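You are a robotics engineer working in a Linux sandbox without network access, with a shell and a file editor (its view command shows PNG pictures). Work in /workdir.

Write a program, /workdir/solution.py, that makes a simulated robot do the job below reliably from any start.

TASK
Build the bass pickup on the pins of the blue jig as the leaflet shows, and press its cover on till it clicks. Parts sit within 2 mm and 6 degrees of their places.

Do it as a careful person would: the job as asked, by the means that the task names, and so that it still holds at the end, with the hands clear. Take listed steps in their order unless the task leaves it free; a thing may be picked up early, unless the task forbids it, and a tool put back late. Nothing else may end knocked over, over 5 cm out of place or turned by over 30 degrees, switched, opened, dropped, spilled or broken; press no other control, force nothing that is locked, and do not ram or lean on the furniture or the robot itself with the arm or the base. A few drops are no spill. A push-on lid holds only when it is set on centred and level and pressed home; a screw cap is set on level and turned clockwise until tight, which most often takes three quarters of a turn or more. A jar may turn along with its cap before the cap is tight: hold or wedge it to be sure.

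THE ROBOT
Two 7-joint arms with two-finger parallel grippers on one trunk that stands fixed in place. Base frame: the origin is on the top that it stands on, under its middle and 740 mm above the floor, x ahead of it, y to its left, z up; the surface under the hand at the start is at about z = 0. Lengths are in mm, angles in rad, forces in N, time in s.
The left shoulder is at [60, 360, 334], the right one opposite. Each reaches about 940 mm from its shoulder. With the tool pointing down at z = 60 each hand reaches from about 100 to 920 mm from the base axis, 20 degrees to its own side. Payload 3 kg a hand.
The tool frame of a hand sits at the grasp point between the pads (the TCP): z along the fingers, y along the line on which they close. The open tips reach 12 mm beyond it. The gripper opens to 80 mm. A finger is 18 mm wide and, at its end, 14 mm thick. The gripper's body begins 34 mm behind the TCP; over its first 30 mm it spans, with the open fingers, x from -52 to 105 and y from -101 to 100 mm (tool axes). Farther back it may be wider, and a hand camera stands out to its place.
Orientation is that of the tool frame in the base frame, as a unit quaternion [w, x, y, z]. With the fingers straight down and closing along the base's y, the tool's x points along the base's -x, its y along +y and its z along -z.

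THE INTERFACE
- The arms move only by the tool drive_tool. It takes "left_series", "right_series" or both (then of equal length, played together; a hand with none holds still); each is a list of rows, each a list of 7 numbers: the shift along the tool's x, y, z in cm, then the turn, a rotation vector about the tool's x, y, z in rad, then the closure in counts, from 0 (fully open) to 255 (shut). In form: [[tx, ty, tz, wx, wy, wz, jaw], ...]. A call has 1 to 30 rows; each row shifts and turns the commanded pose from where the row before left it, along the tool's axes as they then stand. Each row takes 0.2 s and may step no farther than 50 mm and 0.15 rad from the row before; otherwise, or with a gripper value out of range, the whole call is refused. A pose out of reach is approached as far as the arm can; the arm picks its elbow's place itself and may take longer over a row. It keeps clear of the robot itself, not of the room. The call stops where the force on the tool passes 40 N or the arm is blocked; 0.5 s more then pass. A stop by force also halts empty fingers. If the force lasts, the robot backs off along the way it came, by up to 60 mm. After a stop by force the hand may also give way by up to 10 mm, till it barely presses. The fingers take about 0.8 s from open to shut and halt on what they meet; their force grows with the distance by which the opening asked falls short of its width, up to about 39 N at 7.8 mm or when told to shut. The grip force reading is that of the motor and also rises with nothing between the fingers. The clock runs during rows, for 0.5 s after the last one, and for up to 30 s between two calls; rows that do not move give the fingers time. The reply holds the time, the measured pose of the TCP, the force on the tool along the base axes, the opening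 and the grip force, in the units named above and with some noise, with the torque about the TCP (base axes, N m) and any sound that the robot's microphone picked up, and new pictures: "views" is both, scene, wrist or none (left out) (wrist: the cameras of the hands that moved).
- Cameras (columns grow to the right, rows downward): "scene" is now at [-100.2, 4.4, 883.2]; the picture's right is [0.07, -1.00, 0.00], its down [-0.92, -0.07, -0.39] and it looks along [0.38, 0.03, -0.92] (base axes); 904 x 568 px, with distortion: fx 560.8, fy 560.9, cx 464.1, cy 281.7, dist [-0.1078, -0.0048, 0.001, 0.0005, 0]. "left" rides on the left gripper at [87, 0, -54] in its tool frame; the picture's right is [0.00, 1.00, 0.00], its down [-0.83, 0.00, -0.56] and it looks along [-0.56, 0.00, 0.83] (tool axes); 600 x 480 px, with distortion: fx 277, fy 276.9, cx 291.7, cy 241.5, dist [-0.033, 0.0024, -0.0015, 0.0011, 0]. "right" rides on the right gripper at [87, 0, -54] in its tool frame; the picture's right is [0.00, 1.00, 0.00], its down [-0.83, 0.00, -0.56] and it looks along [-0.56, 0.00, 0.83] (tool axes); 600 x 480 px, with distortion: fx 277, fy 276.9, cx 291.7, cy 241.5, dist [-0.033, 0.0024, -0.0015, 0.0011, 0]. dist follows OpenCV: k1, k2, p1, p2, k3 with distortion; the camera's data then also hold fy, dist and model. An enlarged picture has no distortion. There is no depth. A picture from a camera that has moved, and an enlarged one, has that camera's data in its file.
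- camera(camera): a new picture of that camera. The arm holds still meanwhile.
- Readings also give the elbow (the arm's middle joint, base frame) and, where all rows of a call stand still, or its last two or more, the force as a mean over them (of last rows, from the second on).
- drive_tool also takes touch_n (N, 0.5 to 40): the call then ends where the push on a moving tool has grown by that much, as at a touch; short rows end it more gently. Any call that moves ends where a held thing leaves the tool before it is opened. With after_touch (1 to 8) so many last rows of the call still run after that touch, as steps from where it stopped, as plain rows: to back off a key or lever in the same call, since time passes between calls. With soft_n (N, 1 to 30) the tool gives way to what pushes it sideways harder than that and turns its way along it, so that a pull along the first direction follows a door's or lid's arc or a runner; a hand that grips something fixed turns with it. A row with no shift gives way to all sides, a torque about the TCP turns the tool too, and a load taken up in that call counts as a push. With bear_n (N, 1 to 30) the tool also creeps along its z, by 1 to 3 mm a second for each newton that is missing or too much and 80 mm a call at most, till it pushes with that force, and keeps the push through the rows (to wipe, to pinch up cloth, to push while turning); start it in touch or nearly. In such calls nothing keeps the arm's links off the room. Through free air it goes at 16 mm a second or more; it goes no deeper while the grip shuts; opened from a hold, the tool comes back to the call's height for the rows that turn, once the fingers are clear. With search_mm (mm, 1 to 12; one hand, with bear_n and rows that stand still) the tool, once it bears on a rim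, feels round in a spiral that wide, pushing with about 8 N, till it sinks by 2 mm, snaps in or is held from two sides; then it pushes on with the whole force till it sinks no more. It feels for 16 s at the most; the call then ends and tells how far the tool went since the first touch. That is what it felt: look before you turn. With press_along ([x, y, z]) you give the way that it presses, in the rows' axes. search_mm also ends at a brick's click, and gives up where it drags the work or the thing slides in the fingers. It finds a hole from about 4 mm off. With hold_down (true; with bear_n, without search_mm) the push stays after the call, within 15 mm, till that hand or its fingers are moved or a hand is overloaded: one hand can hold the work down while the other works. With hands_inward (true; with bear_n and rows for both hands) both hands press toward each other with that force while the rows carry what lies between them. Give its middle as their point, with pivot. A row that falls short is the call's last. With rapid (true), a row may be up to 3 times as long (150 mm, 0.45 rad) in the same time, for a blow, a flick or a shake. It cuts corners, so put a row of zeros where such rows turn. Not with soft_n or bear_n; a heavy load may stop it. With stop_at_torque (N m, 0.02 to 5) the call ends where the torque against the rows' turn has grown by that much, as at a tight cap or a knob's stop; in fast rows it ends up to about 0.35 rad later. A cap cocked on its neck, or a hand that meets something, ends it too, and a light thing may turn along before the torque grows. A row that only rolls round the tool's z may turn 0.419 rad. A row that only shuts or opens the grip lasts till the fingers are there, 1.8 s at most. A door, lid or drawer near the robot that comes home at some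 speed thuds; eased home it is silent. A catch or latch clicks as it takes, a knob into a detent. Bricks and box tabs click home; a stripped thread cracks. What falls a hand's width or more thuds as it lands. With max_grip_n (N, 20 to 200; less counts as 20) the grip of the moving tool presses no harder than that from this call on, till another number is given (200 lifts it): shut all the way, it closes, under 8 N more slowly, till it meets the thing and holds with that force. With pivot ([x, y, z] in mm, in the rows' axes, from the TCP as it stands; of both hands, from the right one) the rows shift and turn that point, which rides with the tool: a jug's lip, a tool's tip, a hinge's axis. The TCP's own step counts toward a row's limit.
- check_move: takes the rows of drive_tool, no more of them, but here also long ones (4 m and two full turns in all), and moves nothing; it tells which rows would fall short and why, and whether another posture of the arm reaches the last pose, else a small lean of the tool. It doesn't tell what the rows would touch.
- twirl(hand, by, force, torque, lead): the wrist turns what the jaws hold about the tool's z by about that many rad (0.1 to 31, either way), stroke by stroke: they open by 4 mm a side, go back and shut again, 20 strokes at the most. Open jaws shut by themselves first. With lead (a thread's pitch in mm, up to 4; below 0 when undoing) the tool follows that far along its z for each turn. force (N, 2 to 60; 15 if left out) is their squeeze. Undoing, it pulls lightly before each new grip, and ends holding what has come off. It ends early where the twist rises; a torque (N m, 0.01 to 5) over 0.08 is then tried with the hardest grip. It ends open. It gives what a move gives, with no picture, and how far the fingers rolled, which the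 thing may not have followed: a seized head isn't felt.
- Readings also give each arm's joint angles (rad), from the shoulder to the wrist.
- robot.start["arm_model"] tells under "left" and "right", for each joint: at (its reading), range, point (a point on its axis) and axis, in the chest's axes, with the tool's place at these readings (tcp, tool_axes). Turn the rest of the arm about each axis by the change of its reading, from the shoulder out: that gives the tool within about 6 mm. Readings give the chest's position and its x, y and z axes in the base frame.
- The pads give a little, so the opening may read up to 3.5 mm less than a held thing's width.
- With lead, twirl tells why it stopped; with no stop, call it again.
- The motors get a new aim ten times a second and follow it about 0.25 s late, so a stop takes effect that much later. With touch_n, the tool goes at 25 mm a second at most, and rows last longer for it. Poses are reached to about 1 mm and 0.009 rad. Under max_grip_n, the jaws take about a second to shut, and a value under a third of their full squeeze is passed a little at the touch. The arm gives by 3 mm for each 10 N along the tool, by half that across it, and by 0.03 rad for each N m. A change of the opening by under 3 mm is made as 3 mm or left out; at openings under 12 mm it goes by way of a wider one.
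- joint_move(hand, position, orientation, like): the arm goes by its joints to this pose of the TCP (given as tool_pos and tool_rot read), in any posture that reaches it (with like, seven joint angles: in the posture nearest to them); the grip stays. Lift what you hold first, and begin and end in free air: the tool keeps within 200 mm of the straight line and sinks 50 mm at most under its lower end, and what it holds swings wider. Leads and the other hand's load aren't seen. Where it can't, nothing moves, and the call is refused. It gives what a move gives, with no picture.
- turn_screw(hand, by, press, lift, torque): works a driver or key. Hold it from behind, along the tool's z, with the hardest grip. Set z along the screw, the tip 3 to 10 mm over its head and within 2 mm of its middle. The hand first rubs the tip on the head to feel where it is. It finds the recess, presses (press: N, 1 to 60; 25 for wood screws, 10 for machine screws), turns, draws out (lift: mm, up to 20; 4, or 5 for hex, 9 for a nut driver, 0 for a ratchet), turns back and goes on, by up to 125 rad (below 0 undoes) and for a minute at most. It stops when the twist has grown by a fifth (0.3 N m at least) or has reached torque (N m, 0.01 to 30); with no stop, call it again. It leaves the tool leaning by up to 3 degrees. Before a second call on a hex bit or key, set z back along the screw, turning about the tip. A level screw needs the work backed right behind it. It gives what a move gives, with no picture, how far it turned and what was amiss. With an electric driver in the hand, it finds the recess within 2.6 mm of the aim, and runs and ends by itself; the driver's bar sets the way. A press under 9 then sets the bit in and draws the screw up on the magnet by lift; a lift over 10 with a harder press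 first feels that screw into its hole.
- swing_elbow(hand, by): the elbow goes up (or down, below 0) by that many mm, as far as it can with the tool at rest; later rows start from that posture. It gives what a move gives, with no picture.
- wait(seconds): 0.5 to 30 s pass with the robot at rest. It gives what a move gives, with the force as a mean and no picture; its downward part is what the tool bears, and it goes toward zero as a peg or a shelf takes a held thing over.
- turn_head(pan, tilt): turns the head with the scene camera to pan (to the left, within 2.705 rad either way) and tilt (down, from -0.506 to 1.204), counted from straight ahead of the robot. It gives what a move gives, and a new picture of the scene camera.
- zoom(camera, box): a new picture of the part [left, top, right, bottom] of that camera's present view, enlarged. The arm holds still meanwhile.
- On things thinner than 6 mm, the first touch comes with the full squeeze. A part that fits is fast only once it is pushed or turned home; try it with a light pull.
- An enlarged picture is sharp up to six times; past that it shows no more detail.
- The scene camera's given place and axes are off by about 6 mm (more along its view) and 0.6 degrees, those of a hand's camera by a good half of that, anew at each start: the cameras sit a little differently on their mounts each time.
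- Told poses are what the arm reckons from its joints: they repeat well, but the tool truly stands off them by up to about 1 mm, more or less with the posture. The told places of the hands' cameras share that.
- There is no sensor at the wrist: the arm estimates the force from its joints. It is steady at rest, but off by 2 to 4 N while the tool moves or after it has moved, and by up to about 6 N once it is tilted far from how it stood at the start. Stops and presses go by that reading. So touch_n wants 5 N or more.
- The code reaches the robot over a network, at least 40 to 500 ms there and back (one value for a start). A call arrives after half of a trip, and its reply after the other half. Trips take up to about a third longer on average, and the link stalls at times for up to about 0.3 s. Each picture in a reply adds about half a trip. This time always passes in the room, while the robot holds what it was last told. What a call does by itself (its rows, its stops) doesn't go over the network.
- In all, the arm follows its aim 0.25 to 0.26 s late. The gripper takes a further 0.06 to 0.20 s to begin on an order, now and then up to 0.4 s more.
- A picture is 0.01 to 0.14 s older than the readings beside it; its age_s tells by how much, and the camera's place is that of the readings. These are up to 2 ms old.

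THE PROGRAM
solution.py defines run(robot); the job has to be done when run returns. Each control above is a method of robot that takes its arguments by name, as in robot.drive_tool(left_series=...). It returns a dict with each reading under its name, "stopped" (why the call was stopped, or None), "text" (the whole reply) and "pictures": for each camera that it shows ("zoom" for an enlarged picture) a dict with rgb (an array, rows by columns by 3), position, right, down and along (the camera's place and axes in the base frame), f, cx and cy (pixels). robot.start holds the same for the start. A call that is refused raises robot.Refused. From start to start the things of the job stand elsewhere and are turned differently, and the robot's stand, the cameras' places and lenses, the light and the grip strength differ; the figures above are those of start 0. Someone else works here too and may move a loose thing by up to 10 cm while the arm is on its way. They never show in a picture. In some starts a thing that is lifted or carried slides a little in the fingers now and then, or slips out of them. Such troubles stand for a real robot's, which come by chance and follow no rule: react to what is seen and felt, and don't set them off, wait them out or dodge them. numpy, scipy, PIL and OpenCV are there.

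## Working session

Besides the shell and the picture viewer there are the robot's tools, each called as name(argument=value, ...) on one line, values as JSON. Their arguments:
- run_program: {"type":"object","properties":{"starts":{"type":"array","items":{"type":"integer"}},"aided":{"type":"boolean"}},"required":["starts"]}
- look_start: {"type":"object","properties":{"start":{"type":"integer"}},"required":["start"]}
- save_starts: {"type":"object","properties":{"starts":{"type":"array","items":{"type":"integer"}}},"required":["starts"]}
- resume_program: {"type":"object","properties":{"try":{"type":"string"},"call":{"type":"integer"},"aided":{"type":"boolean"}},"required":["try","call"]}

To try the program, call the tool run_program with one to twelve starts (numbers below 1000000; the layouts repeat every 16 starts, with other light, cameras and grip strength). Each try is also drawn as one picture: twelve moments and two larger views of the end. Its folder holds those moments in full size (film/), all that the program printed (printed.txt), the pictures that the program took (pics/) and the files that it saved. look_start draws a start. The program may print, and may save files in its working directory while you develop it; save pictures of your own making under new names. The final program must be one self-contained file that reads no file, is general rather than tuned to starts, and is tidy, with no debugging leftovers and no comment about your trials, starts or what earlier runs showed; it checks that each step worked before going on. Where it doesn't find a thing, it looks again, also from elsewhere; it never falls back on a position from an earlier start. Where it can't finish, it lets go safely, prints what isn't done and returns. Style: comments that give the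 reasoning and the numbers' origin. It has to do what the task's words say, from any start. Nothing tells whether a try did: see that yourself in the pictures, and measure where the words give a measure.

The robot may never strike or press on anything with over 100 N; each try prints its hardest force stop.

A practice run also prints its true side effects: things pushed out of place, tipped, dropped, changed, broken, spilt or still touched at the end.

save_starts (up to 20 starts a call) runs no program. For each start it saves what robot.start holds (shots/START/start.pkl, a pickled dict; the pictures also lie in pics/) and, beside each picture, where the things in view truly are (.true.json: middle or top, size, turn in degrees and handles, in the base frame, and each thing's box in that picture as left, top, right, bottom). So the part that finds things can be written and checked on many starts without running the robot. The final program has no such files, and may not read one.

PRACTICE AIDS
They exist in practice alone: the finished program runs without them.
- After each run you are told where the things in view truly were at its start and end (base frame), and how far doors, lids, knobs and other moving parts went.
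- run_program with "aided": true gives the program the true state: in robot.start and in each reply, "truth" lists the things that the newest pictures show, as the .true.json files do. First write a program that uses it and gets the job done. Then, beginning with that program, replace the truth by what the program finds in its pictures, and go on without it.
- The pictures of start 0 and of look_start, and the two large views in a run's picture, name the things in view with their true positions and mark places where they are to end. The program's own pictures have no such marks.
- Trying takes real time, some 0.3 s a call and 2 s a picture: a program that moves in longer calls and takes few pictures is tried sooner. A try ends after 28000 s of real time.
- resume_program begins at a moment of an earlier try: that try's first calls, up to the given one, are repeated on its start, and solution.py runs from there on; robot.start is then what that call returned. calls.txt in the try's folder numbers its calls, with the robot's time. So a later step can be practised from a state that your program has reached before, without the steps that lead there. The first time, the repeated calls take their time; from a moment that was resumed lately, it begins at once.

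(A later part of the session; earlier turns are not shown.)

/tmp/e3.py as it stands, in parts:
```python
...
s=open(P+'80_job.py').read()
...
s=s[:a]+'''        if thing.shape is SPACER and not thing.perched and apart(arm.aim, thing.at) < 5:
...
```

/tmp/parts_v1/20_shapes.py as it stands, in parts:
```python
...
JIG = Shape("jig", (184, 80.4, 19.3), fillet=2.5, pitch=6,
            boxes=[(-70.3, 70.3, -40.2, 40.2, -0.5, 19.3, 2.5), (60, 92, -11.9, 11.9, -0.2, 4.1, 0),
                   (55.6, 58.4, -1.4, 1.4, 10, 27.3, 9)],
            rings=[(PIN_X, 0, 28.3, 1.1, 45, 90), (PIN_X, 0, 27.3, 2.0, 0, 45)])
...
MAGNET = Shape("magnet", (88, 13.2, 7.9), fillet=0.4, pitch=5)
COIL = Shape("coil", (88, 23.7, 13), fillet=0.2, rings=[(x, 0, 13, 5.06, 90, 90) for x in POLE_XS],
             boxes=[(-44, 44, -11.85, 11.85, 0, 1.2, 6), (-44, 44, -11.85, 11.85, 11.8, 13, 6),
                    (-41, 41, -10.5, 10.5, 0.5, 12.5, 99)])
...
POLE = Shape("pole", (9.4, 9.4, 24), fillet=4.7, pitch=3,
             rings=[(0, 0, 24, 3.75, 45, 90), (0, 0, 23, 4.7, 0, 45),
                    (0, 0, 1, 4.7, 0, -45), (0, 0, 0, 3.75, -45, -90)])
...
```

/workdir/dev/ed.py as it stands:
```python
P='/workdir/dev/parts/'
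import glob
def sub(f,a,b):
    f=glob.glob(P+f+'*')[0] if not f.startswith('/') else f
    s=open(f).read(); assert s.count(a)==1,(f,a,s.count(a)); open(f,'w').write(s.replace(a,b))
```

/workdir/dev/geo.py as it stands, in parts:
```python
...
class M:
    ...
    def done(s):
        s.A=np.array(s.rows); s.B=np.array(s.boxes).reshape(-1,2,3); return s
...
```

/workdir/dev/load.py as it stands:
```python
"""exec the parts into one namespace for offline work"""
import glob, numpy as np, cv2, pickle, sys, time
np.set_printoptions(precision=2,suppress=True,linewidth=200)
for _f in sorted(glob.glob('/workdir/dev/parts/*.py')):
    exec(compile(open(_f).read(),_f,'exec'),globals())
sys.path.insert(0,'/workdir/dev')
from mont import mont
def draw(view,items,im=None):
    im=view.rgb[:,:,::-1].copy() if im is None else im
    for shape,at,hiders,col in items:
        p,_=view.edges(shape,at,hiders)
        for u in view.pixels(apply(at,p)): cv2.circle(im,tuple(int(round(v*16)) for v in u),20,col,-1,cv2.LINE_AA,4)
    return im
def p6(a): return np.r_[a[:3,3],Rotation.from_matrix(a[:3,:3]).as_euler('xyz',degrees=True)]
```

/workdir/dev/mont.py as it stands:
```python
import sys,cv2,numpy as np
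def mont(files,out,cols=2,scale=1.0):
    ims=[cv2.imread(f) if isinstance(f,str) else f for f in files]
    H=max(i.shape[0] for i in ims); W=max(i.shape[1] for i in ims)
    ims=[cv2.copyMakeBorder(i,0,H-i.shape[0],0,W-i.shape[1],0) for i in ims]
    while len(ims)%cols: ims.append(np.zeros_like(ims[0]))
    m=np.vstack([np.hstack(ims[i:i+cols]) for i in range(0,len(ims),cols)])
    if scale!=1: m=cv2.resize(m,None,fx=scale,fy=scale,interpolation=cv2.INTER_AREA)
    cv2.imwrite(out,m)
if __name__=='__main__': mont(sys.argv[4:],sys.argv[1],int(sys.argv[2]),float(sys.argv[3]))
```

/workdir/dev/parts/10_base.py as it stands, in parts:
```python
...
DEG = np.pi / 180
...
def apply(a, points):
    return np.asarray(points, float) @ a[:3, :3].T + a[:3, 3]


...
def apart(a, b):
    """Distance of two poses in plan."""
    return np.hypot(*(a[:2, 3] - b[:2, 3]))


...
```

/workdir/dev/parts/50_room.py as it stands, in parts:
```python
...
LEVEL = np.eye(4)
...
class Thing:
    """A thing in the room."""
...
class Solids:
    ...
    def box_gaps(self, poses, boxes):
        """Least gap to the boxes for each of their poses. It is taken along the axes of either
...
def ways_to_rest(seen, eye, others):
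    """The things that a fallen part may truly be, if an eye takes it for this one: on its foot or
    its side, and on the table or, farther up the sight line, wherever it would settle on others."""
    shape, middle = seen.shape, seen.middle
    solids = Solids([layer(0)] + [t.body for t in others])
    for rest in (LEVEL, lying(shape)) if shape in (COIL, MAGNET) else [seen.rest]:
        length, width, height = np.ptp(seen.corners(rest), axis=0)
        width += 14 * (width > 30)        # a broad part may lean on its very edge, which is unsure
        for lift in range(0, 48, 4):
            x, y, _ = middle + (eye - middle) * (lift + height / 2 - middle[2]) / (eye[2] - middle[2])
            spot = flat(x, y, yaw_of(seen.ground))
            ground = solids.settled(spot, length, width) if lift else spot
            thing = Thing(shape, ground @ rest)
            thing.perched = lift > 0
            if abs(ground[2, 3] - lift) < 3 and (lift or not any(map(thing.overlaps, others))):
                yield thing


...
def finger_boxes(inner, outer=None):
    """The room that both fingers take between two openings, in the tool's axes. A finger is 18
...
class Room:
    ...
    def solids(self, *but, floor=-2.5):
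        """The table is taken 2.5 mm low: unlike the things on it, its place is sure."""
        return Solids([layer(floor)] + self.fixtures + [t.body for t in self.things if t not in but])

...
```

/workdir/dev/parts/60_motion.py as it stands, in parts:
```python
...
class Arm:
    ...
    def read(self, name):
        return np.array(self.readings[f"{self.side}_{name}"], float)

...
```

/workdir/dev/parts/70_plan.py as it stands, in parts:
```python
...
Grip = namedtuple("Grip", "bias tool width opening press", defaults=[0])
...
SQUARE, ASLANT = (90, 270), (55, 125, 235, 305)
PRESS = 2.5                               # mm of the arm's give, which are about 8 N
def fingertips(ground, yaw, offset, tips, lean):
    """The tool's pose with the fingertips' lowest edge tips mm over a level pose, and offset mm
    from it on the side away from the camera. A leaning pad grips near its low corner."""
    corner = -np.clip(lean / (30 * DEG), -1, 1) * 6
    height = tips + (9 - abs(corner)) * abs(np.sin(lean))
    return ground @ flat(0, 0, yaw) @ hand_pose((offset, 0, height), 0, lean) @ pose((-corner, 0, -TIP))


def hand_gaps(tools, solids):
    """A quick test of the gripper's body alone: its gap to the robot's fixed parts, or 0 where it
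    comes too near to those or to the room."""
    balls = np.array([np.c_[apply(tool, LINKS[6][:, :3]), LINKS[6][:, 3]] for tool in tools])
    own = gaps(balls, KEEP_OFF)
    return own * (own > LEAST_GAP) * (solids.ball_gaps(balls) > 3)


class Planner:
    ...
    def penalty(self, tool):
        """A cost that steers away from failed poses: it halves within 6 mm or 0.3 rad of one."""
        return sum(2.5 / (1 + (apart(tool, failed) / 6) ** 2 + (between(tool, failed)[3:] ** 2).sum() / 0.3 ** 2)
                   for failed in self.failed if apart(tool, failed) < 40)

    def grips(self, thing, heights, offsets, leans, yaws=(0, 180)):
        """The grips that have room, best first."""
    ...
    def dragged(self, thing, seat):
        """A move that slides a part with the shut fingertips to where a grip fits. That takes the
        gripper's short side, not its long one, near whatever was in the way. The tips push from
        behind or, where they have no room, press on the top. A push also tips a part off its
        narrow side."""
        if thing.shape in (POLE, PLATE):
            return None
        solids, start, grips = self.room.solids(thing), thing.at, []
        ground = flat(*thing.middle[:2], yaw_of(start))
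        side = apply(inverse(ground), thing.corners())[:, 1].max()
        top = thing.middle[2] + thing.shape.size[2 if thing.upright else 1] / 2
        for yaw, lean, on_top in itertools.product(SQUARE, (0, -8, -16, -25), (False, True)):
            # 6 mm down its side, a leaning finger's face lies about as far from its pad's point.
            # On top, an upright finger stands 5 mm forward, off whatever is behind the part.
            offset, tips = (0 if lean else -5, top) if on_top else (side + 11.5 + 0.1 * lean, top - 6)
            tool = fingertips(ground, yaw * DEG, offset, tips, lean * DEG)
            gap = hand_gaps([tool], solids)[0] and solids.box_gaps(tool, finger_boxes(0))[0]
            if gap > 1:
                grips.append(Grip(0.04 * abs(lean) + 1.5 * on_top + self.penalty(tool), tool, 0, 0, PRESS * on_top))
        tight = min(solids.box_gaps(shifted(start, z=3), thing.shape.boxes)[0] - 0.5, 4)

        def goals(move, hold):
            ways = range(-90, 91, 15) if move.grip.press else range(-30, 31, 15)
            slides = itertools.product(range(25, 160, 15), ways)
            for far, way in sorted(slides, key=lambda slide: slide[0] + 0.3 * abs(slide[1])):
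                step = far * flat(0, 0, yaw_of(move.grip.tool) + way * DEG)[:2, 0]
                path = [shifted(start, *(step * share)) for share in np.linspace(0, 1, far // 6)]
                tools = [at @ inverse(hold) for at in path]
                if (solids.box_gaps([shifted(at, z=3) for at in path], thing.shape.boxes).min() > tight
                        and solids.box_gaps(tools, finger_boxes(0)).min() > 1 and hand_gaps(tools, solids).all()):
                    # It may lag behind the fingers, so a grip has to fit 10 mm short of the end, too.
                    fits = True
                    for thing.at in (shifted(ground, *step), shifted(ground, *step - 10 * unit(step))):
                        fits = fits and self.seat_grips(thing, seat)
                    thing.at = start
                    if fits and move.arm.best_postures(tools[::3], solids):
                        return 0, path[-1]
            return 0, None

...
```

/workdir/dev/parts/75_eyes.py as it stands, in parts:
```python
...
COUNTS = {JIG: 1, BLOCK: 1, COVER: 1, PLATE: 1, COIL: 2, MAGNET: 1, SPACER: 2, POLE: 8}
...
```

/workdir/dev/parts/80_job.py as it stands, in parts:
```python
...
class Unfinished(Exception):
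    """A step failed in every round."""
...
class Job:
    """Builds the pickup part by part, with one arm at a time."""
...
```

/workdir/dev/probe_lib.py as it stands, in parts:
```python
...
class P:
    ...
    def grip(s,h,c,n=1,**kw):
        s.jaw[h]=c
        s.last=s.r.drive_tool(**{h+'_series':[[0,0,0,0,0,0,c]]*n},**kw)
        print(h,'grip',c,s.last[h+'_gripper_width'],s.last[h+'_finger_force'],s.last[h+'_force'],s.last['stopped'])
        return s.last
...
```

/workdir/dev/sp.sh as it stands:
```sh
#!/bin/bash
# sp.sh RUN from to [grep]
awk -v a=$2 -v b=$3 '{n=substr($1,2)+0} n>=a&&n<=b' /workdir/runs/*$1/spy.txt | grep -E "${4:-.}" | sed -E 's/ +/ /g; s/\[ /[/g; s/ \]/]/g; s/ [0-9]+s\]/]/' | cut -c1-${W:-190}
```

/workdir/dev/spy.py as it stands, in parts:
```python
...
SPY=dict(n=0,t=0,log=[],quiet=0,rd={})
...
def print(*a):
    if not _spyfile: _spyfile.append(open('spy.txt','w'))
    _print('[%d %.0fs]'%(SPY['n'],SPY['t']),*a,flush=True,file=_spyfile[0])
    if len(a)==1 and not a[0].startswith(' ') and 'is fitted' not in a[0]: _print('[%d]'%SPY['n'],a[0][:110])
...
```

```bash
cd /workdir; W=200 dev/sp.sh 052_start108 129 300 "PLAN|drive|fitting|took" | head -60; echo; W=200 dev/sp.sh 052_start97 88 200 "PLAN|drive|fitting|took" | head -30; for s in 96 97 104 106 108 109 110 111 112 113 114 115; do grep -h "40 N" runs/052_start$s/spy.txt | cut -c1-200; done
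```

```text
[129] fitting the spacer: the spacer slipped out of the fingers
[137] PLAN spacer [372. -392.] carry right lean 30 yaw -132 open 10.4 cost 5.3 to [220. -88.] q [-1.42 0.18 1.13 2.89 1.73 0.31 0.29] 0.7s
[146] PLAN spacer [317. 79.] seat left lean -0 yaw -30 open 14.8 cost 1.0 to [361. -308.] q [0.83 0.2 -0. 2.76 0. 0.17 0.3] 1.0s
[154] PLAN spacer [316. 80.] seat left lean 0 yaw -30 open 14.8 cost 0.4 to [361. -308.] q [0.82 0.2 0.01 2.77 -0. 0.17 0.3] 0.7s
[157] drive {'touch_n': 8} off [-0.19 -0.03 0.26 0.14 0.05 0.14] F [0.5 -0.8 -0.1] T [-0.07 0.19 0.2] z 15.5
[158] took spacer w 5.6 hold [0.09 0.12 15.34 179.86 -0.05 -0.14]
[165] drive {'touch_n': 12} off [-0.14 0.25 0.2 0.02 -0.18 -0.12] F [1.1 -0.4 -0.3] T [-0.06 0.24 0.26] z 53.8
[166] drive {'touch_n': 12} off [-0.47 -0.1 -0.35 0.02 -0.18 -0.12] F [1.7 0.1 -1.2] T [-0.13 0.15 0.24] z 38.1
[173] PLAN pole [387. -394.] carry left lean 15 yaw 138 open 17.4 cost 0.9 to [317. 79.] q [1.2 1.15 -0.03 1.01 -0.12 0.75 -2.62] 3.5s
[176] PLAN pole [387. -395.] carry left lean 15 yaw 138 open 17.4 cost 0.7 to [317. 79.] q [1.2 1.15 -0.03 1.01 -0.12 0.76 -2.62] 3.2s
[179] drive {'touch_n': 8} off [-0.12 -0.57 -0.1 -0.07 -0.2 0.08] F [0.8 -1.1 -0.6] T [0.04 0.15 -0.03] z 26.8
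[180] took pole w 7.9 hold [-6.32 0.55 25.31 -169.95 -10.82 -43.38]
[186] drive {'touch_n': 8} off [-0.66 -0.53 -1.74 -0.21 -0.24 0.22] F [1.1 -0.2 4.2] T [0.15 0.26 0.17] z 26.9
[188] PLAN spacer [373. -393.] drag right lean -0 yaw 138 open 0.0 cost 3.6 to [392. -409.] q [-0.11 0.09 0. 2.95 0. 0.1 -2.52] 0.6s
[194] PLAN spacer [373. -393.] drag right lean -0 yaw 138 open 0.0 cost 2.8 to [392. -409.] q [-0.11 0.09 0. 2.95 0. 0.1 -2.52] 0.4s
[197] drive {'touch_n': 8} off [-0.28 0.12 -0.28 0.07 -0.15 -0.15] F [-0.4 -0.3 4.3] T [-0.04 0.13 0.13] z 20.5
[198] drive_tool right stopped in row 5 (right hand): the force on the tool passed its limit at 40 N (the readings are from after the stop); the commanded pose is now the measured one F [-0.6, -1.8, 3
[198] drive {'touch_n': 20} off [-22.94 0.02 -2.98 0.17 -0.19 -0.05] F [-0.6 -1.8 3.7] T [0.12 0.02 0.23] z 20.7
[200] fitting the spacer: the drag was stopped
[209] PLAN spacer [371. -392.] carry right lean 30 yaw -132 open 9.9 cost 5.4 to [220. -88.] q [-1.43 0.18 1.14 2.89 1.73 0.31 0.29] 1.1s
[217] PLAN spacer [373. -392.] drag right lean -0 yaw 138 open 0.0 cost 8.2 to [391. -409.] q [-0.11 0.09 0. 2.95 0. 0.1 -2.52] 0.6s
[223] drive {'touch_n': 8} off [0.06 -0.19 -0.53 0. 0. -0.05] F [-0.3 -0.5 3.7] T [-0.06 0.11 0.21] z 20.5
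[224] drive_tool right stopped in row 6 (right hand): the force on the tool passed its limit at 40 N (the readings are from after the stop); the commanded pose is now the measured one F [-0.3, -0.4, 0
[224] drive {'touch_n': 20} off [-23.31 -0.33 -3.03 0.11 -0.04 -0.15] F [-0.3 -0.4 0.5] T [-0.02 0.09 0.1] z 20.5
[226] fitting the spacer: the drag was stopped
[235] PLAN spacer [371. -393.] carry right lean 30 yaw -132 open 10.3 cost 5.4 to [220. -88.] q [0.79 0.13 -1.03 2.91 1.77 0.58 0.37] 1.2s
[246] PLAN spacer [372. -392.] drag right lean -0 yaw 138 open 0.0 cost 13.1 to [391. -409.] q [-0.11 0.1 0. 2.95 0. 0.09 -2.52] 0.5s
[252] drive_tool right stopped in row 9 (right hand): TOUCH's line, as far along as the tool got F [-0.3, 0.5, 1.9] w 0.0
[252] drive {'touch_n': 8} off [-0.29 -0.06 -2.25 0.02 -0.25 0.05] F [-0.3 0.5 1.9] T [-0.12 0.07 0.07] z 20.4
[252] fitting the spacer: the fingers met something on their way down
[261] PLAN spacer [371. -393.] carry right lean 30 yaw -132 open 10.3 cost 5.5 to [220. -88.] q [0.79 0.13 -1.03 2.91 1.77 0.58 0.37] 1.0s
[272] PLAN spacer [372. -393.] carry right lean 0 yaw -132 open 10.1 cost 3.8 to [220. -88.] q [0.23 0.1 -0.29 3. 0.5 0.06 1.75] 1.4s
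[279] drive {'touch_n': 8} off [0.06 -0.25 0.33 -0.11 0.14 -0.19] F [0.1 -0.6 0.3] T [0.02 0.12 0.08] z 14.5
[280] took spacer w 5.6 hold [36.97 0.42 15.27 -179.89 -0.14 0.19]
[285] drive {'touch_n': 8} off [-0.09 0.27 -0.43 -0.16 0.1 0.19] F [0.5 -0.7 0.6] T [-0.03 0.02 0.17] z 14.9
[287] PLAN spacer [220. -88.] seat left lean -0 yaw -120 open 14.8 cost 0.9 to [319. -308.] q [1.23 0.36 0. 2.46 0. 0.32 -0.87] 0.6s
[296] PLAN spacer [220. -89.] seat left lean -0 yaw -120 open 14.8 cost 0.4 to [319. -308.] q [1.23 0.36 0. 2.46 -0. 0.32 -0.87] 0.6s

[88] fitting the spacer: the spacer slipped out of the fingers
[96] PLAN spacer [397. -214.] seat left lean -0 yaw -80 open 14.8 cost 0.9 to [361. -7.] q [1.04 0.74 -0. 1.73 0. 0.67 -0.36] 0.5s
[102] PLAN spacer [397. -213.] seat left lean -0 yaw -81 open 14.8 cost 0.3 to [361. -7.] q [1.04 0.74 -0. 1.74 0. 0.67 -0.37] 0.5s
[105] drive {'touch_n': 8} off [-0.11 0.2 0.17 -0.04 0.12 -0.02] F [-0.5 0.8 0.1] T [-0.24 -0.08 0.12] z 15.5
[106] took spacer w 5.5 hold [-0.02 -0.23 15.33 -179.96 -0.12 0.02]
[112] drive {'touch_n': 12} off [-0.75 0.48 0.06 -0.3 0.18 -0.02] F [-0.3 0. -0.6] T [-0.14 0.04 0.03] z 54.0
[113] drive {'touch_n': 12} off [-0.51 0.36 0.06 -0.14 0.18 -0.02] F [0.3 0.5 0.4] T [-0.2 0.14 0.] z 37.5
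[120] PLAN spacer [494. -100.] carry left lean 30 yaw -116 open 14.8 cost 2.2 to [220. 104.] q [1.05 0.83 -0.09 1.55 -0.43 1.09 -0.78] 0.9s
[125] PLAN spacer [493. -98.] carry left lean 30 yaw -116 open 14.8 cost 1.8 to [220. 104.] q [1.06 0.82 -0.1 1.56 -0.43 1.08 -0.78] 0.9s
[130] drive {'touch_n': 8} off [0.38 -0.02 -0.18 -0.09 -0.09 -0.19] F [1.1 -1.5 0.2] T [-0.14 -0.1 0.03] z 18.2
[131] took spacer w 6.8 hold [23.13 0.09 34.93 -179.9 -29.91 0.14]
[132] fitting the spacer: the spacer is on its side, with no room to tip it over
[139] drive {'touch_n': 8} off [0.17 0.29 -0.2 -0.13 -0.19 0.1] F [0.5 0.2 2.2] T [-0.29 0.08 0.18] z 18.3
[149] PLAN spacer [220. 104.] seat right lean 0 yaw 120 open 14.8 cost 0.9 to [319. -7.] q [1.24 0.38 -0. 2.41 0. 0.35 -0.85] 0.5s
[155] PLAN spacer [221. 103.] seat right lean 0 yaw 120 open 14.8 cost 0.3 to [319. -7.] q [1.24 0.38 -0.01 2.41 0. 0.35 -0.86] 0.6s
[160] drive {'touch_n': 8} off [0.19 0.02 0.52 -0.01 0.13 0.21] F [-0.4 -2.6 -1.] T [0.22 0.07 0.16] z 14.9
[165] drive {'touch_n': 20} off [-0.09 0.66 -0.4 -0.09 0.21 0.16] F [-1.7 -4.1 2.5] T [0.13 0.15 0.04] z 18.3
[167] drive {'touch_n': 15} off [0.04 0.28 -0.48 -0.12 -0.07 -0.04] F [0.1 -1.9 -2.2] T [0.27 0.04 0.21] z 15.9
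[168] took spacer w 5.5 hold [-0.11 -0.36 16.08 179.88 -0.07 -179.96]
[174] drive {'touch_n': 12} off [-0.29 -0.07 0.53 0.16 -0.08 0.08] F [-2.3 -3.8 -1.6] T [0.33 -0.1 0.03] z 53.2
[175] drive {'touch_n': 12} off [-0.28 -0.05 -0.52 0.16 -0.08 0.08] F [0.7 -3.2 1.] T [0.38 0.2 0.15] z 38.0
[182] PLAN magnet [445. 39.] seat right lean -0 yaw 14 open 21.2 cost 0.4 to [340. -7.] q [0.8 0.49 -0. 2.19 0. 0.45 0.55] 0.3s
[186] PLAN magnet [445. 39.] seat right lean -0 yaw 14 open 21.2 cost 0.3 to [340. -7.] q [0.8 0.5 0. 2.19 -0. 0.45 0.55] 0.3s
[191] drive {'touch_n': 8} off [-0.23 -0.03 0.22 -0.12 -0.18 0.09] F [-1.2 -0.7 -1.5] T [0.02 -0.19 0.29] z 16.6
[192] took magnet w 12.2 hold [0.26 0.09 16.78 179.88 -0.18 179.91]
[198] drive {'touch_n': 12} off [-0.58 -0.08 -0.58 -0.11 0.29 -0.1] F [0.9 -2.5 -1.8] T [0.33 0.18 0.15] z 55.4
[199] drive {'touch_n': 12} off [0.05 0.25 -0.28 -0.11 0.29 -0.1] F [0.2 -2.5 -2.3] T [0.31 0.03 0.07] z 43.1
[198 311s]    drive_tool right stopped in row 5 (right hand): the force on the tool passed its limit at 40 N (the readings are from after the stop); the commanded pose is now the measured one F [-0.6,
[224 354s]    drive_tool right stopped in row 6 (right hand): the force on the tool passed its limit at 40 N (the readings are from after the stop); the commanded pose is now the measured one F [-0.3,
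```

```bash
cd /workdir; python3 - <<'E'
exec(open('/workdir/dev/ed.py').read())
sub('50','''if shape in (COIL, MAGNET) else [seen.rest]:''','''if shape in (COIL, MAGNET, POLE) else [seen.rest]:''')
sub('70','''        behind or, where they have no room, press on the top. A push also tips a part off its
        narrow side."""''','''        behind or, where they have no room, press on the top. Pressed at the far edge of its top,
        a part that stands on its narrow side tips over on the way."""''')
sub('70','''        for yaw, lean, on_top in itertools.product(SQUARE, (0, -8, -16, -25), (False, True)):
            # 6 mm down its side, a leaning finger's face lies about as far from its pad's point.
            # On top, an upright finger stands 5 mm forward, off whatever is behind the part.
            offset, tips = (0 if lean else -5, top) if on_top else (side + 11.5 + 0.1 * lean, top - 6)
            tool = fingertips(ground, yaw * DEG, offset, tips, lean * DEG)
            gap = hand_gaps([tool], solids)[0] and solids.box_gaps(tool, finger_boxes(0))[0]
            if gap > 1:
                grips.append(Grip(0.04 * abs(lean) + 1.5 * on_top + self.penalty(tool), tool, 0, 0, PRESS * on_top))
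''','''        # As (lean, offset, whether on top). 6 mm down its side, a leaning finger's face lies about
        # as far from its pad's point. On top, an upright finger stands 5 mm forward, off whatever
        # is behind the part; one that leans by 25 degrees has its low edge 3.6 mm before that point.
        ways = [(lean, side + 11.5 + 0.1 * lean, False) for lean in (0, -8, -16, -25)]
        ways += [(lean, 0 if lean else -5, True) for lean in (0, -8, -16, -25)]
        for yaw, (lean, offset, on_top) in itertools.product(SQUARE, ways if thing.upright else [(-25, 5 - side, True)]):
            tool = fingertips(ground, yaw * DEG, offset, top if on_top else top - 6, lean * DEG)
            gap = hand_gaps([tool], solids)[0] and solids.box_gaps(tool, finger_boxes(0))[0]
            if gap > 1:
                grips.append(Grip(0.04 * abs(lean) + 1.5 * on_top + self.penalty(tool), tool, 0, 0, PRESS * on_top))
''')
sub('70','''            ways = range(-90, 91, 15) if move.grip.press else range(-30, 31, 15)
            slides = itertools.product(range(25, 160, 15), ways)
''','''            spread = 90 if move.grip.press and start[2, 2] > 0.7 else 30
            slides = itertools.product(range(25, 160, 15), range(-spread, spread + 1, 15))
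''')
E
cat > /tmp/a.py <<'E'
exec(open('/workdir/dev/load.py').read())
t=fingertips(LEVEL,0,5-6.5,23.7,-25*DEG); print(apply(t,[(9,0,12),(-9,0,12)]), t[:3,0])
t=fingertips(LEVEL,0,5-3.95,13.2,-25*DEG); print(apply(t,[(9,0,12),(-9,0,12)]), t[:3,0])
E
python3 /tmp/a.py; grep -n "def carried" -A14 dev/parts/70_plan.py | tail -8
```

```text
[[-5.13  0.   23.7 ]
 [11.19  0.   31.31]] [-0.91  0.   -0.42]
[[-2.58  0.   13.2 ]
 [13.74  0.   20.81]] [-0.91  0.   -0.42]
183-            heights, yaws = [8, 12, 15] if thing.upright else [1.5, 3], (0, 22, 90, 158, 180, 202, 270, 338)
184-        elif thing.perched:
185-            heights = np.arange(3.5, thing.shape.size[2 if thing.upright else 1] - 2, 2)
186-        elif not thing.upright:
187-            return None
188-        return self.best_move(thing, self.grips(thing, heights, GRIPS[thing.shape][1], LEANS, yaws), goals)
189-
190-    def stood_up(self, thing, _=None):
```

```bash
cd /workdir; ls dev; ls runs/052_start115/*.pkl runs/052_start104/*.pkl | head -8; cat dev/p_roll3.py | head -40; cat dev/build.py
```

```text
a_near.py
a_self.py
a_self2.py
a_self3.py
a_self4.py
build.py
c1.py
cache16.pkl
cache17.pkl
cache18.pkl
cache19.pkl
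cache20.pkl
cache21.pkl
cache22.pkl
cache23.pkl
cache24.pkl
cache25.pkl
cache26.pkl
cache27.pkl
cache28.pkl
cache29.pkl
cache30.pkl
cache31.pkl
chroma.py
drop.py
ed.py
f1.py
f2.py
f3.py
f4.py
f5.py
f6.py
final_v1.py
g1.pkl
g1.py
g2.pkl
g2.py
g3.py
g4.py
g5.py
geo.py
k0.py
k1.py
k2.py
load.py
mont.py
ov.py
p1.py
p2.py
p3.py
p4.py
p_far.py
p_near.py
p_rd.py
p_roll.py
p_roll2.py
p_roll3.py
p_self.py
p_self2.py
p_short.py
p_swing.py
parts
pins.py
probe_lib.py
probe_settle.py
rep.py
s0.py
s1.py
s2.py
s3.py
s4.py
s5.py
s6.py
s7.py
showlog.py
sp.sh
spy.py
stale.py
stop_at_poles.py
t1.py
t2.py
t3.py
t4.py
t5.py
tilt.py
tint.py
runs/052_start104/log.pkl
runs/052_start104/survey141.pkl
runs/052_start104/survey212.pkl
runs/052_start104/survey304.pkl
runs/052_start104/survey339.pkl
runs/052_start115/log.pkl
runs/052_start115/survey1035.pkl
runs/052_start115/survey1086.pkl
# ---- DEV ONLY: how to roll a spacer over
def build(self):
    self.room.fixtures = [(LEVEL, np.array([[(450, -900, 0), (900, 900, 270)]]), 0)]
    for arm in self.arms: self.insist("s", self.set_up, arm)
    jig = self.insist("finding the jig", self.eyes.find_jig)
    self.eyes.survey(COUNTS)
    seat=Seat(SPACER, jig, (0, 0, 19.3), entry=12.5, tips=3.6, offsets=[0])
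    max(self.room.loose(SPACER),key=lambda t:t.at[0,3]).shape=MAGNET
    move=self.approach(self.planner.next_move(seat),seat); arm=move.arm
    self.come_down(move); arm.set_opening(0); home=move.grip.tool; y=0; w=arm.width; out=[]
    at=lambda v,z: home@pose((0,v,3.6-z))
    x=home[0,3]
    lean,press=(-16,1.5) if x<300 else (-25,1.5) if x<400 else (-25,2.5)
    ground=flat(*home[:2,3],yaw_of(home))
    yaw=90 if abs(wrap(yaw_of(home)+np.pi/2-np.pi))<np.pi/2 else 270
    G=ground@flat(0,0,yaw*DEG)           # its x points to where the camera is
    u=0
    for d in (2,3,4,5):
        res=''
        for k in range(6):
            wide,high=(7.8,6.8) if w>6 else (6.8,7.8)
            tool=G@flat(0,0,np.pi)@hand_pose((-u-wide/2,0,high),0,lean*DEG)@pose((9-d,0,-TIP))
            go=lambda t,v,z=0: shifted(t,*G[:2,0]*v,z)
            arm.set_opening(20); arm.drive((go(home,u,20),8)); arm.opening=0
            arm.drive((go(tool,0,20),10),(go(tool,0,6),5),(tool,3))
            r=arm.drive((go(tool,0,-press),1),(go(tool,12,-press),2),touch_n=20)
            arm.drive((shifted(arm.aim,z=20),8)); arm.opening=50
            arm.drive((go(home,u+8,20),10),(go(home,u+8),4))
            arm.set_opening(0); arm.opening=20; arm.set_opening(20); arm.drive((go(home,u-6),4),(go(home,u),4)); arm.set_opening(0)
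            res+='%s%s%s '%('S' if w>6 else 'U','S' if arm.width>6 else 'U' if arm.width>4.5 else '0','!'*bool(r['stopped'])); w=arm.width
            if w<4.5 or w>8: _print('lost',w,res); arm.set_opening(20); return
        _print(d,press,lean,res)
    arm.set_opening(15)
Job.build=build
"""python3 dev/build.py [extra files...]: parts (+ extra, for probes) -> solution.py"""
import glob,sys
files=sorted(glob.glob('/workdir/dev/parts/*.py'))+sys.argv[1:]
open('/workdir/solution.py','w').write('\n\n\n'.join(open(f).read().strip('\n') for f in files).replace('"""\n\n\nimport','"""\nimport',1)+'\n')
```

```bash
cd /workdir; ls runs/052_start115/survey3*.pkl; cat > dev/mkres.py <<'E'
"""python3 dev/mkres.py RUN:N ... -> /tmp/res.py : go on from a survey's saved state (with resume_program at call N)"""
import sys,glob,pickle,base64,numpy as np
S=[]
for a in sys.argv[1:]:
    r,n=a.split(':'); st=pickle.load(open(glob.glob('/workdir/runs/*%s'%r)[-1]+'/survey%s.pkl'%n,'rb'))
    for p in st['start']['pictures'].values(): p['rgb']=p['rgb'].shape
    S.append(st)
open('/tmp/res.py','w').write('''# ---- DEV ONLY
import base64
STATES=pickle.loads(base64.b64decode(%r))
_init=Job.__init__
def init(s,robot):
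    st=min(STATES,key=lambda st:abs(st['rd']['time']-robot.start['time'])); now=dict(robot.start)
    for p in st['start']['pictures'].values(): p['rgb']=np.zeros(p['rgb'],np.uint8)
    robot.start=st['start']; _init(s,robot); SH={x.name:x for x in COUNTS}; SPY['n']=st['n']
    def T(d):
        t=Thing(SH[d['shape']],d['at']); t.exact,t.fitted,t.perched,t.support=d['exact'],d['fitted'],d['perched'],d['support']; return t
    s.room.things=[T(d) for d in st['things']]; s.planner.ghosts=[T(d) for d in st['ghosts']]
    s.room.fallen={SH[k]:v for k,v in st['fallen'].items()}
    s.eyes.scene,s.eyes.centre,s.eyes.doubt=st['scene'],st['centre'],0.
    s.arms[0].readings.update(st['rd']); s.arms[0].readings.update(now)
    for a,m in zip(s.arms,st['mounts']): a.mount=m; a.aim=a.tool; a.opening=a.width
    s.set_up=lambda arm: True; s.eyes.find_jig=lambda: [t for t in s.room.things if t.shape is JIG][0]
    fit=s.fit_part; done=[]
    def fit_part(seat):
        for t in s.room.things:
            if t.fitted and t.shape is seat.shape and apart(t.at,seat.at)<3: return t
        if done: raise Unfinished('DEV enough')
        done.append(1); return fit(seat)
    s.fit_part=fit_part
Job.__init__=init
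ROUNDS=5
'''%base64.b64encode(pickle.dumps(S)))
E
python3 dev/mkres.py 052_start115:301 052_start104:304 2>&1 | tail -1
```

```text
runs/052_start115/survey301.pkl
runs/052_start115/survey351.pkl
```

```bash
cd /workdir; python3 - <<'E'
import pickle
for r,n in(('115',301),('104',304)):
    print(pickle.load(open('runs/052_start%s/survey%d.pkl'%(r,n),'rb'))['rd']['time'],[l.strip() for l in open('runs/052_start%s/calls.txt'%r)][n-2:n+1])
E
python3 dev/build.py dev/spy.py /tmp/res.py
```

```text
437.1 ['300 435.9 s joint_move', '301 437.1 s wait', '302 437.3 s zoom']
466.2 ['303 465.0 s joint_move', '304 466.2 s wait', '305 466.6 s zoom']
```

resume_program(try="052_start115", call=301, aided=true)

```text
start 115: the program ran to its end; ended at 565 s after 87 calls; force stops 0; side effects: none; picture: runs/053_start115/film.png
truly, at the start (base frame, mm): brass baseplate middle [170.0, 111.0, 7.0], turned -179.0 degrees; ceramic bar magnet middle [395.0, -127.0, 4.0], turned -154.0 degrees; maple spacer middle [282.0, -224.0, 4.0], turned -125.0 degrees; wound coil middle [286.0, 117.0, 7.0], turned -94.0 degrees; maple spacer middle [379.0, -278.0, 4.0], turned -100.0 degrees; wound coil middle [345.0, 11.0, 7.0], turned -81.0 degrees; steel pole piece middle [126.0, -32.0, 12.0], turned -95.0 degrees; steel pole piece middle [330.0, -293.0, 12.0], turned -167.0 degrees; steel pole piece middle [449.0, -270.0, 12.0], turned -132.0 degrees; steel pole piece middle [373.0, -219.0, 5.0], turned -101.0 degrees; steel pole piece middle [236.0, -96.0, 12.0], turned 93.0 degrees; steel pole piece middle [388.0, -25.0, 12.0], turned 135.0 degrees; steel pole piece middle [212.0, 29.0, 12.0], turned -126.0 degrees; steel pole piece middle [209.0, -61.0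, 12.0], turned -123.0 degrees; cream pickup cover middle [395.0, 169.0, 12.0], turned 98.0 degrees; ukulele neck leaflet middle [577.0, 398.0, 133.0], turned -90.0 degrees
truly, at the end (base frame, mm): brass baseplate middle [290.0, -58.0, 27.0], turned 90.0 degrees; ceramic bar magnet middle [291.0, -58.0, 26.0], turned -90.0 degrees; maple spacer middle [269.0, -58.0, 26.0], turned -90.0 degrees; wound coil middle [278.0, -58.0, 37.0], turned -90.0 degrees; maple spacer middle [311.0, -58.0, 26.0], turned -90.0 degrees; wound coil middle [302.0, -58.0, 37.0], turned -90.0 degrees; steel pole piece middle [126.0, -32.0, 12.0], turned -95.0 degrees; steel pole piece middle [330.0, -293.0, 12.0], turned -167.0 degrees; steel pole piece middle [449.0, -270.0, 12.0], turned -132.0 degrees; steel pole piece middle [373.0, -219.0, 5.0], turned -101.0 degrees; steel pole piece middle [236.0, -96.0, 12.0], turned 93.0 degrees; steel pole piece middle [388.0, -25.0, 12.0], turned 135.0 degrees; steel pole piece middle [212.0, 29.0, 12.0], turned -126.0 degrees; steel pole piece middle [209.0, -61.0, 12.0], turned -123.0 degrees; cream pickup cover middle [395.0, 169.0, 12.0], turned 98.0 degrees; ukulele neck leaflet middle [577.0, 398.0, 133.0], turned -90.0 degrees
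[384] not done: DEV enough, and the steps after it
```

```bash
cd /workdir; ls runs | tail -2; W=200 dev/sp.sh "$(ls runs | tail -1)" 0 9999 "PLAN|drive|fitting|took|SEAT|examine coil|CRASH|Error" | head -40
```

```text
052_start97
053_start115
[338] PLAN coil [285. 55.] LYING drag right lean -25 yaw -41 open 0.0 cost 6.4 to [261. 76.] q [2.24 0.43 -1.02 2.4 -0.07 0.67 1.99] 0.3s
[343] fit examine coil pic 343 sup 0.93 d [0.28 -0.12 0.16 -0.1 -0.64 -0.03] at [280.24 59.79 11.62 90.05 0.02 50.29]
[343] fit examine coil pic 343 sup 0.39 d [-0.05 0.6 0.23 -0.01 0. 0.86] at [278.68 61.13 0.23 -0.01 0. 50.29]
[343] fit examine coil pic 343 sup 0.94 d [0.32 -0.21 0.18 -0.06 -0.65 -0.04] at [280.22 59.81 11.64 89.94 0.04 50.28]
[344] PLAN coil [285. 56.] LYING drag right lean -25 yaw -40 open 0.0 cost 5.5 to [261. 76.] q [2.24 0.43 -1.03 2.4 -0.07 0.66 1.98] 0.3s
[347] drive {'touch_n': 8} off [-0.01 0.34 0.09 0.21 0.01 0.11] F [-1.5 0.3 4.2] T [0.09 -0.03 -0.04] z 38.1
[348] drive {'touch_n': 20} off [0.09 0.08 0.6 0.21 0.01 0.11] F [-0.8 0.8 1.6] T [0.1 0.06 -0.07] z 35.1
[361] PLAN coil [278. 61.] seat right lean 0 yaw 49 open 31.7 cost 1.2 to [278. -58.] q [1.07 0.37 0.01 2.41 -0. 0.37 0.23] 0.5s
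[366] fit examine coil pic 366 sup 0.94 d [0.4 0.45 -0.28 -0. 0.14 -0.87] at [278.09 61.65 -0.49 0.13 0.3 49.65]
[366] fit examine coil pic 366 sup 0.94 d [0.48 0.39 -0.54 0. 0.2 0.62] at [278.13 61.67 -0.54 0. 0.2 49.64]
[366] fit examine coil pic 366 sup 0.34 d [-0.65 -0.85 0.31 0.13 0.65 0.01] at [271.72 70.25 11. 90.13 -0.01 49.67]
[366] PLAN coil [278. 62.] seat right lean 0 yaw 50 open 31.7 cost 0.6 to [278. -58.] q [1.07 0.37 0.01 2.4 -0. 0.37 0.22] 0.6s
[369] drive {'touch_n': 8} off [0.13 0.02 0.01 0.04 -0.1 0.11] F [-0.5 1.6 0.2] T [-0.04 -0.05 -0.02] z 21.4
[370] took coil w 22.7 hold [18.86 -0.06 22. 179.99 0.01 179.89]
[376] drive {'touch_n': 12} off [-0.36 -0.04 0. 0.04 0.25 0.16] F [-1.4 -0.2 0.9] T [0.11 0.02 -0.01] z 68.8
[377] drive {'touch_n': 12} off [-0.02 -0.38 -0.29 0.04 0.25 0.16] F [-1.2 0. 0.4] T [0.12 -0.01 -0.04] z 56.1
[384] SEAT coil True [-0.4 0.09 0.03 -0.07 -0.03 -0.07]
```

```bash
cd /workdir; python3 - <<'E'
exec(open('/workdir/dev/ed.py').read())
sub('70','''        for yaw, (lean, offset, on_top) in itertools.product(SQUARE, ways if thing.upright else [(-25, 5 - side, True)]):
''','''        if not thing.upright:
            ways = [(-25, 5 - side, True)]
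        for yaw, (lean, offset, on_top) in itertools.product(SQUARE, ways):
''')
sub('70','''            spread = 90 if move.grip.press and start[2, 2] > 0.7 else 30
''','''            spread = 90 if move.grip.press and thing.upright else 30
''')
E
python3 dev/build.py; awk '{ if (length($0)>116) print FILENAME": "FNR": "length($0) }' solution.py; python3 -m pyflakes solution.py 2>&1 | head; python3 - <<'E'
import re,collections
s=open('/workdir/solution.py').read()
c=collections.Counter(re.findall(r'[A-Za-z_]\w*',s))
names=set(re.findall(r'^\s*(?:def|class) (\w+)',s,re.M))|set(re.findall(r'^([A-Z_]+) =',s,re.M))|set(re.findall(r'self\.(\w+) =',s))
print([n for n in names if c[n]<2])
E
cp solution.py dev/final_v2.py; wc -l solution.py
```

```text
python3.13: No module named pyflakes
[]
1948 solution.py
```

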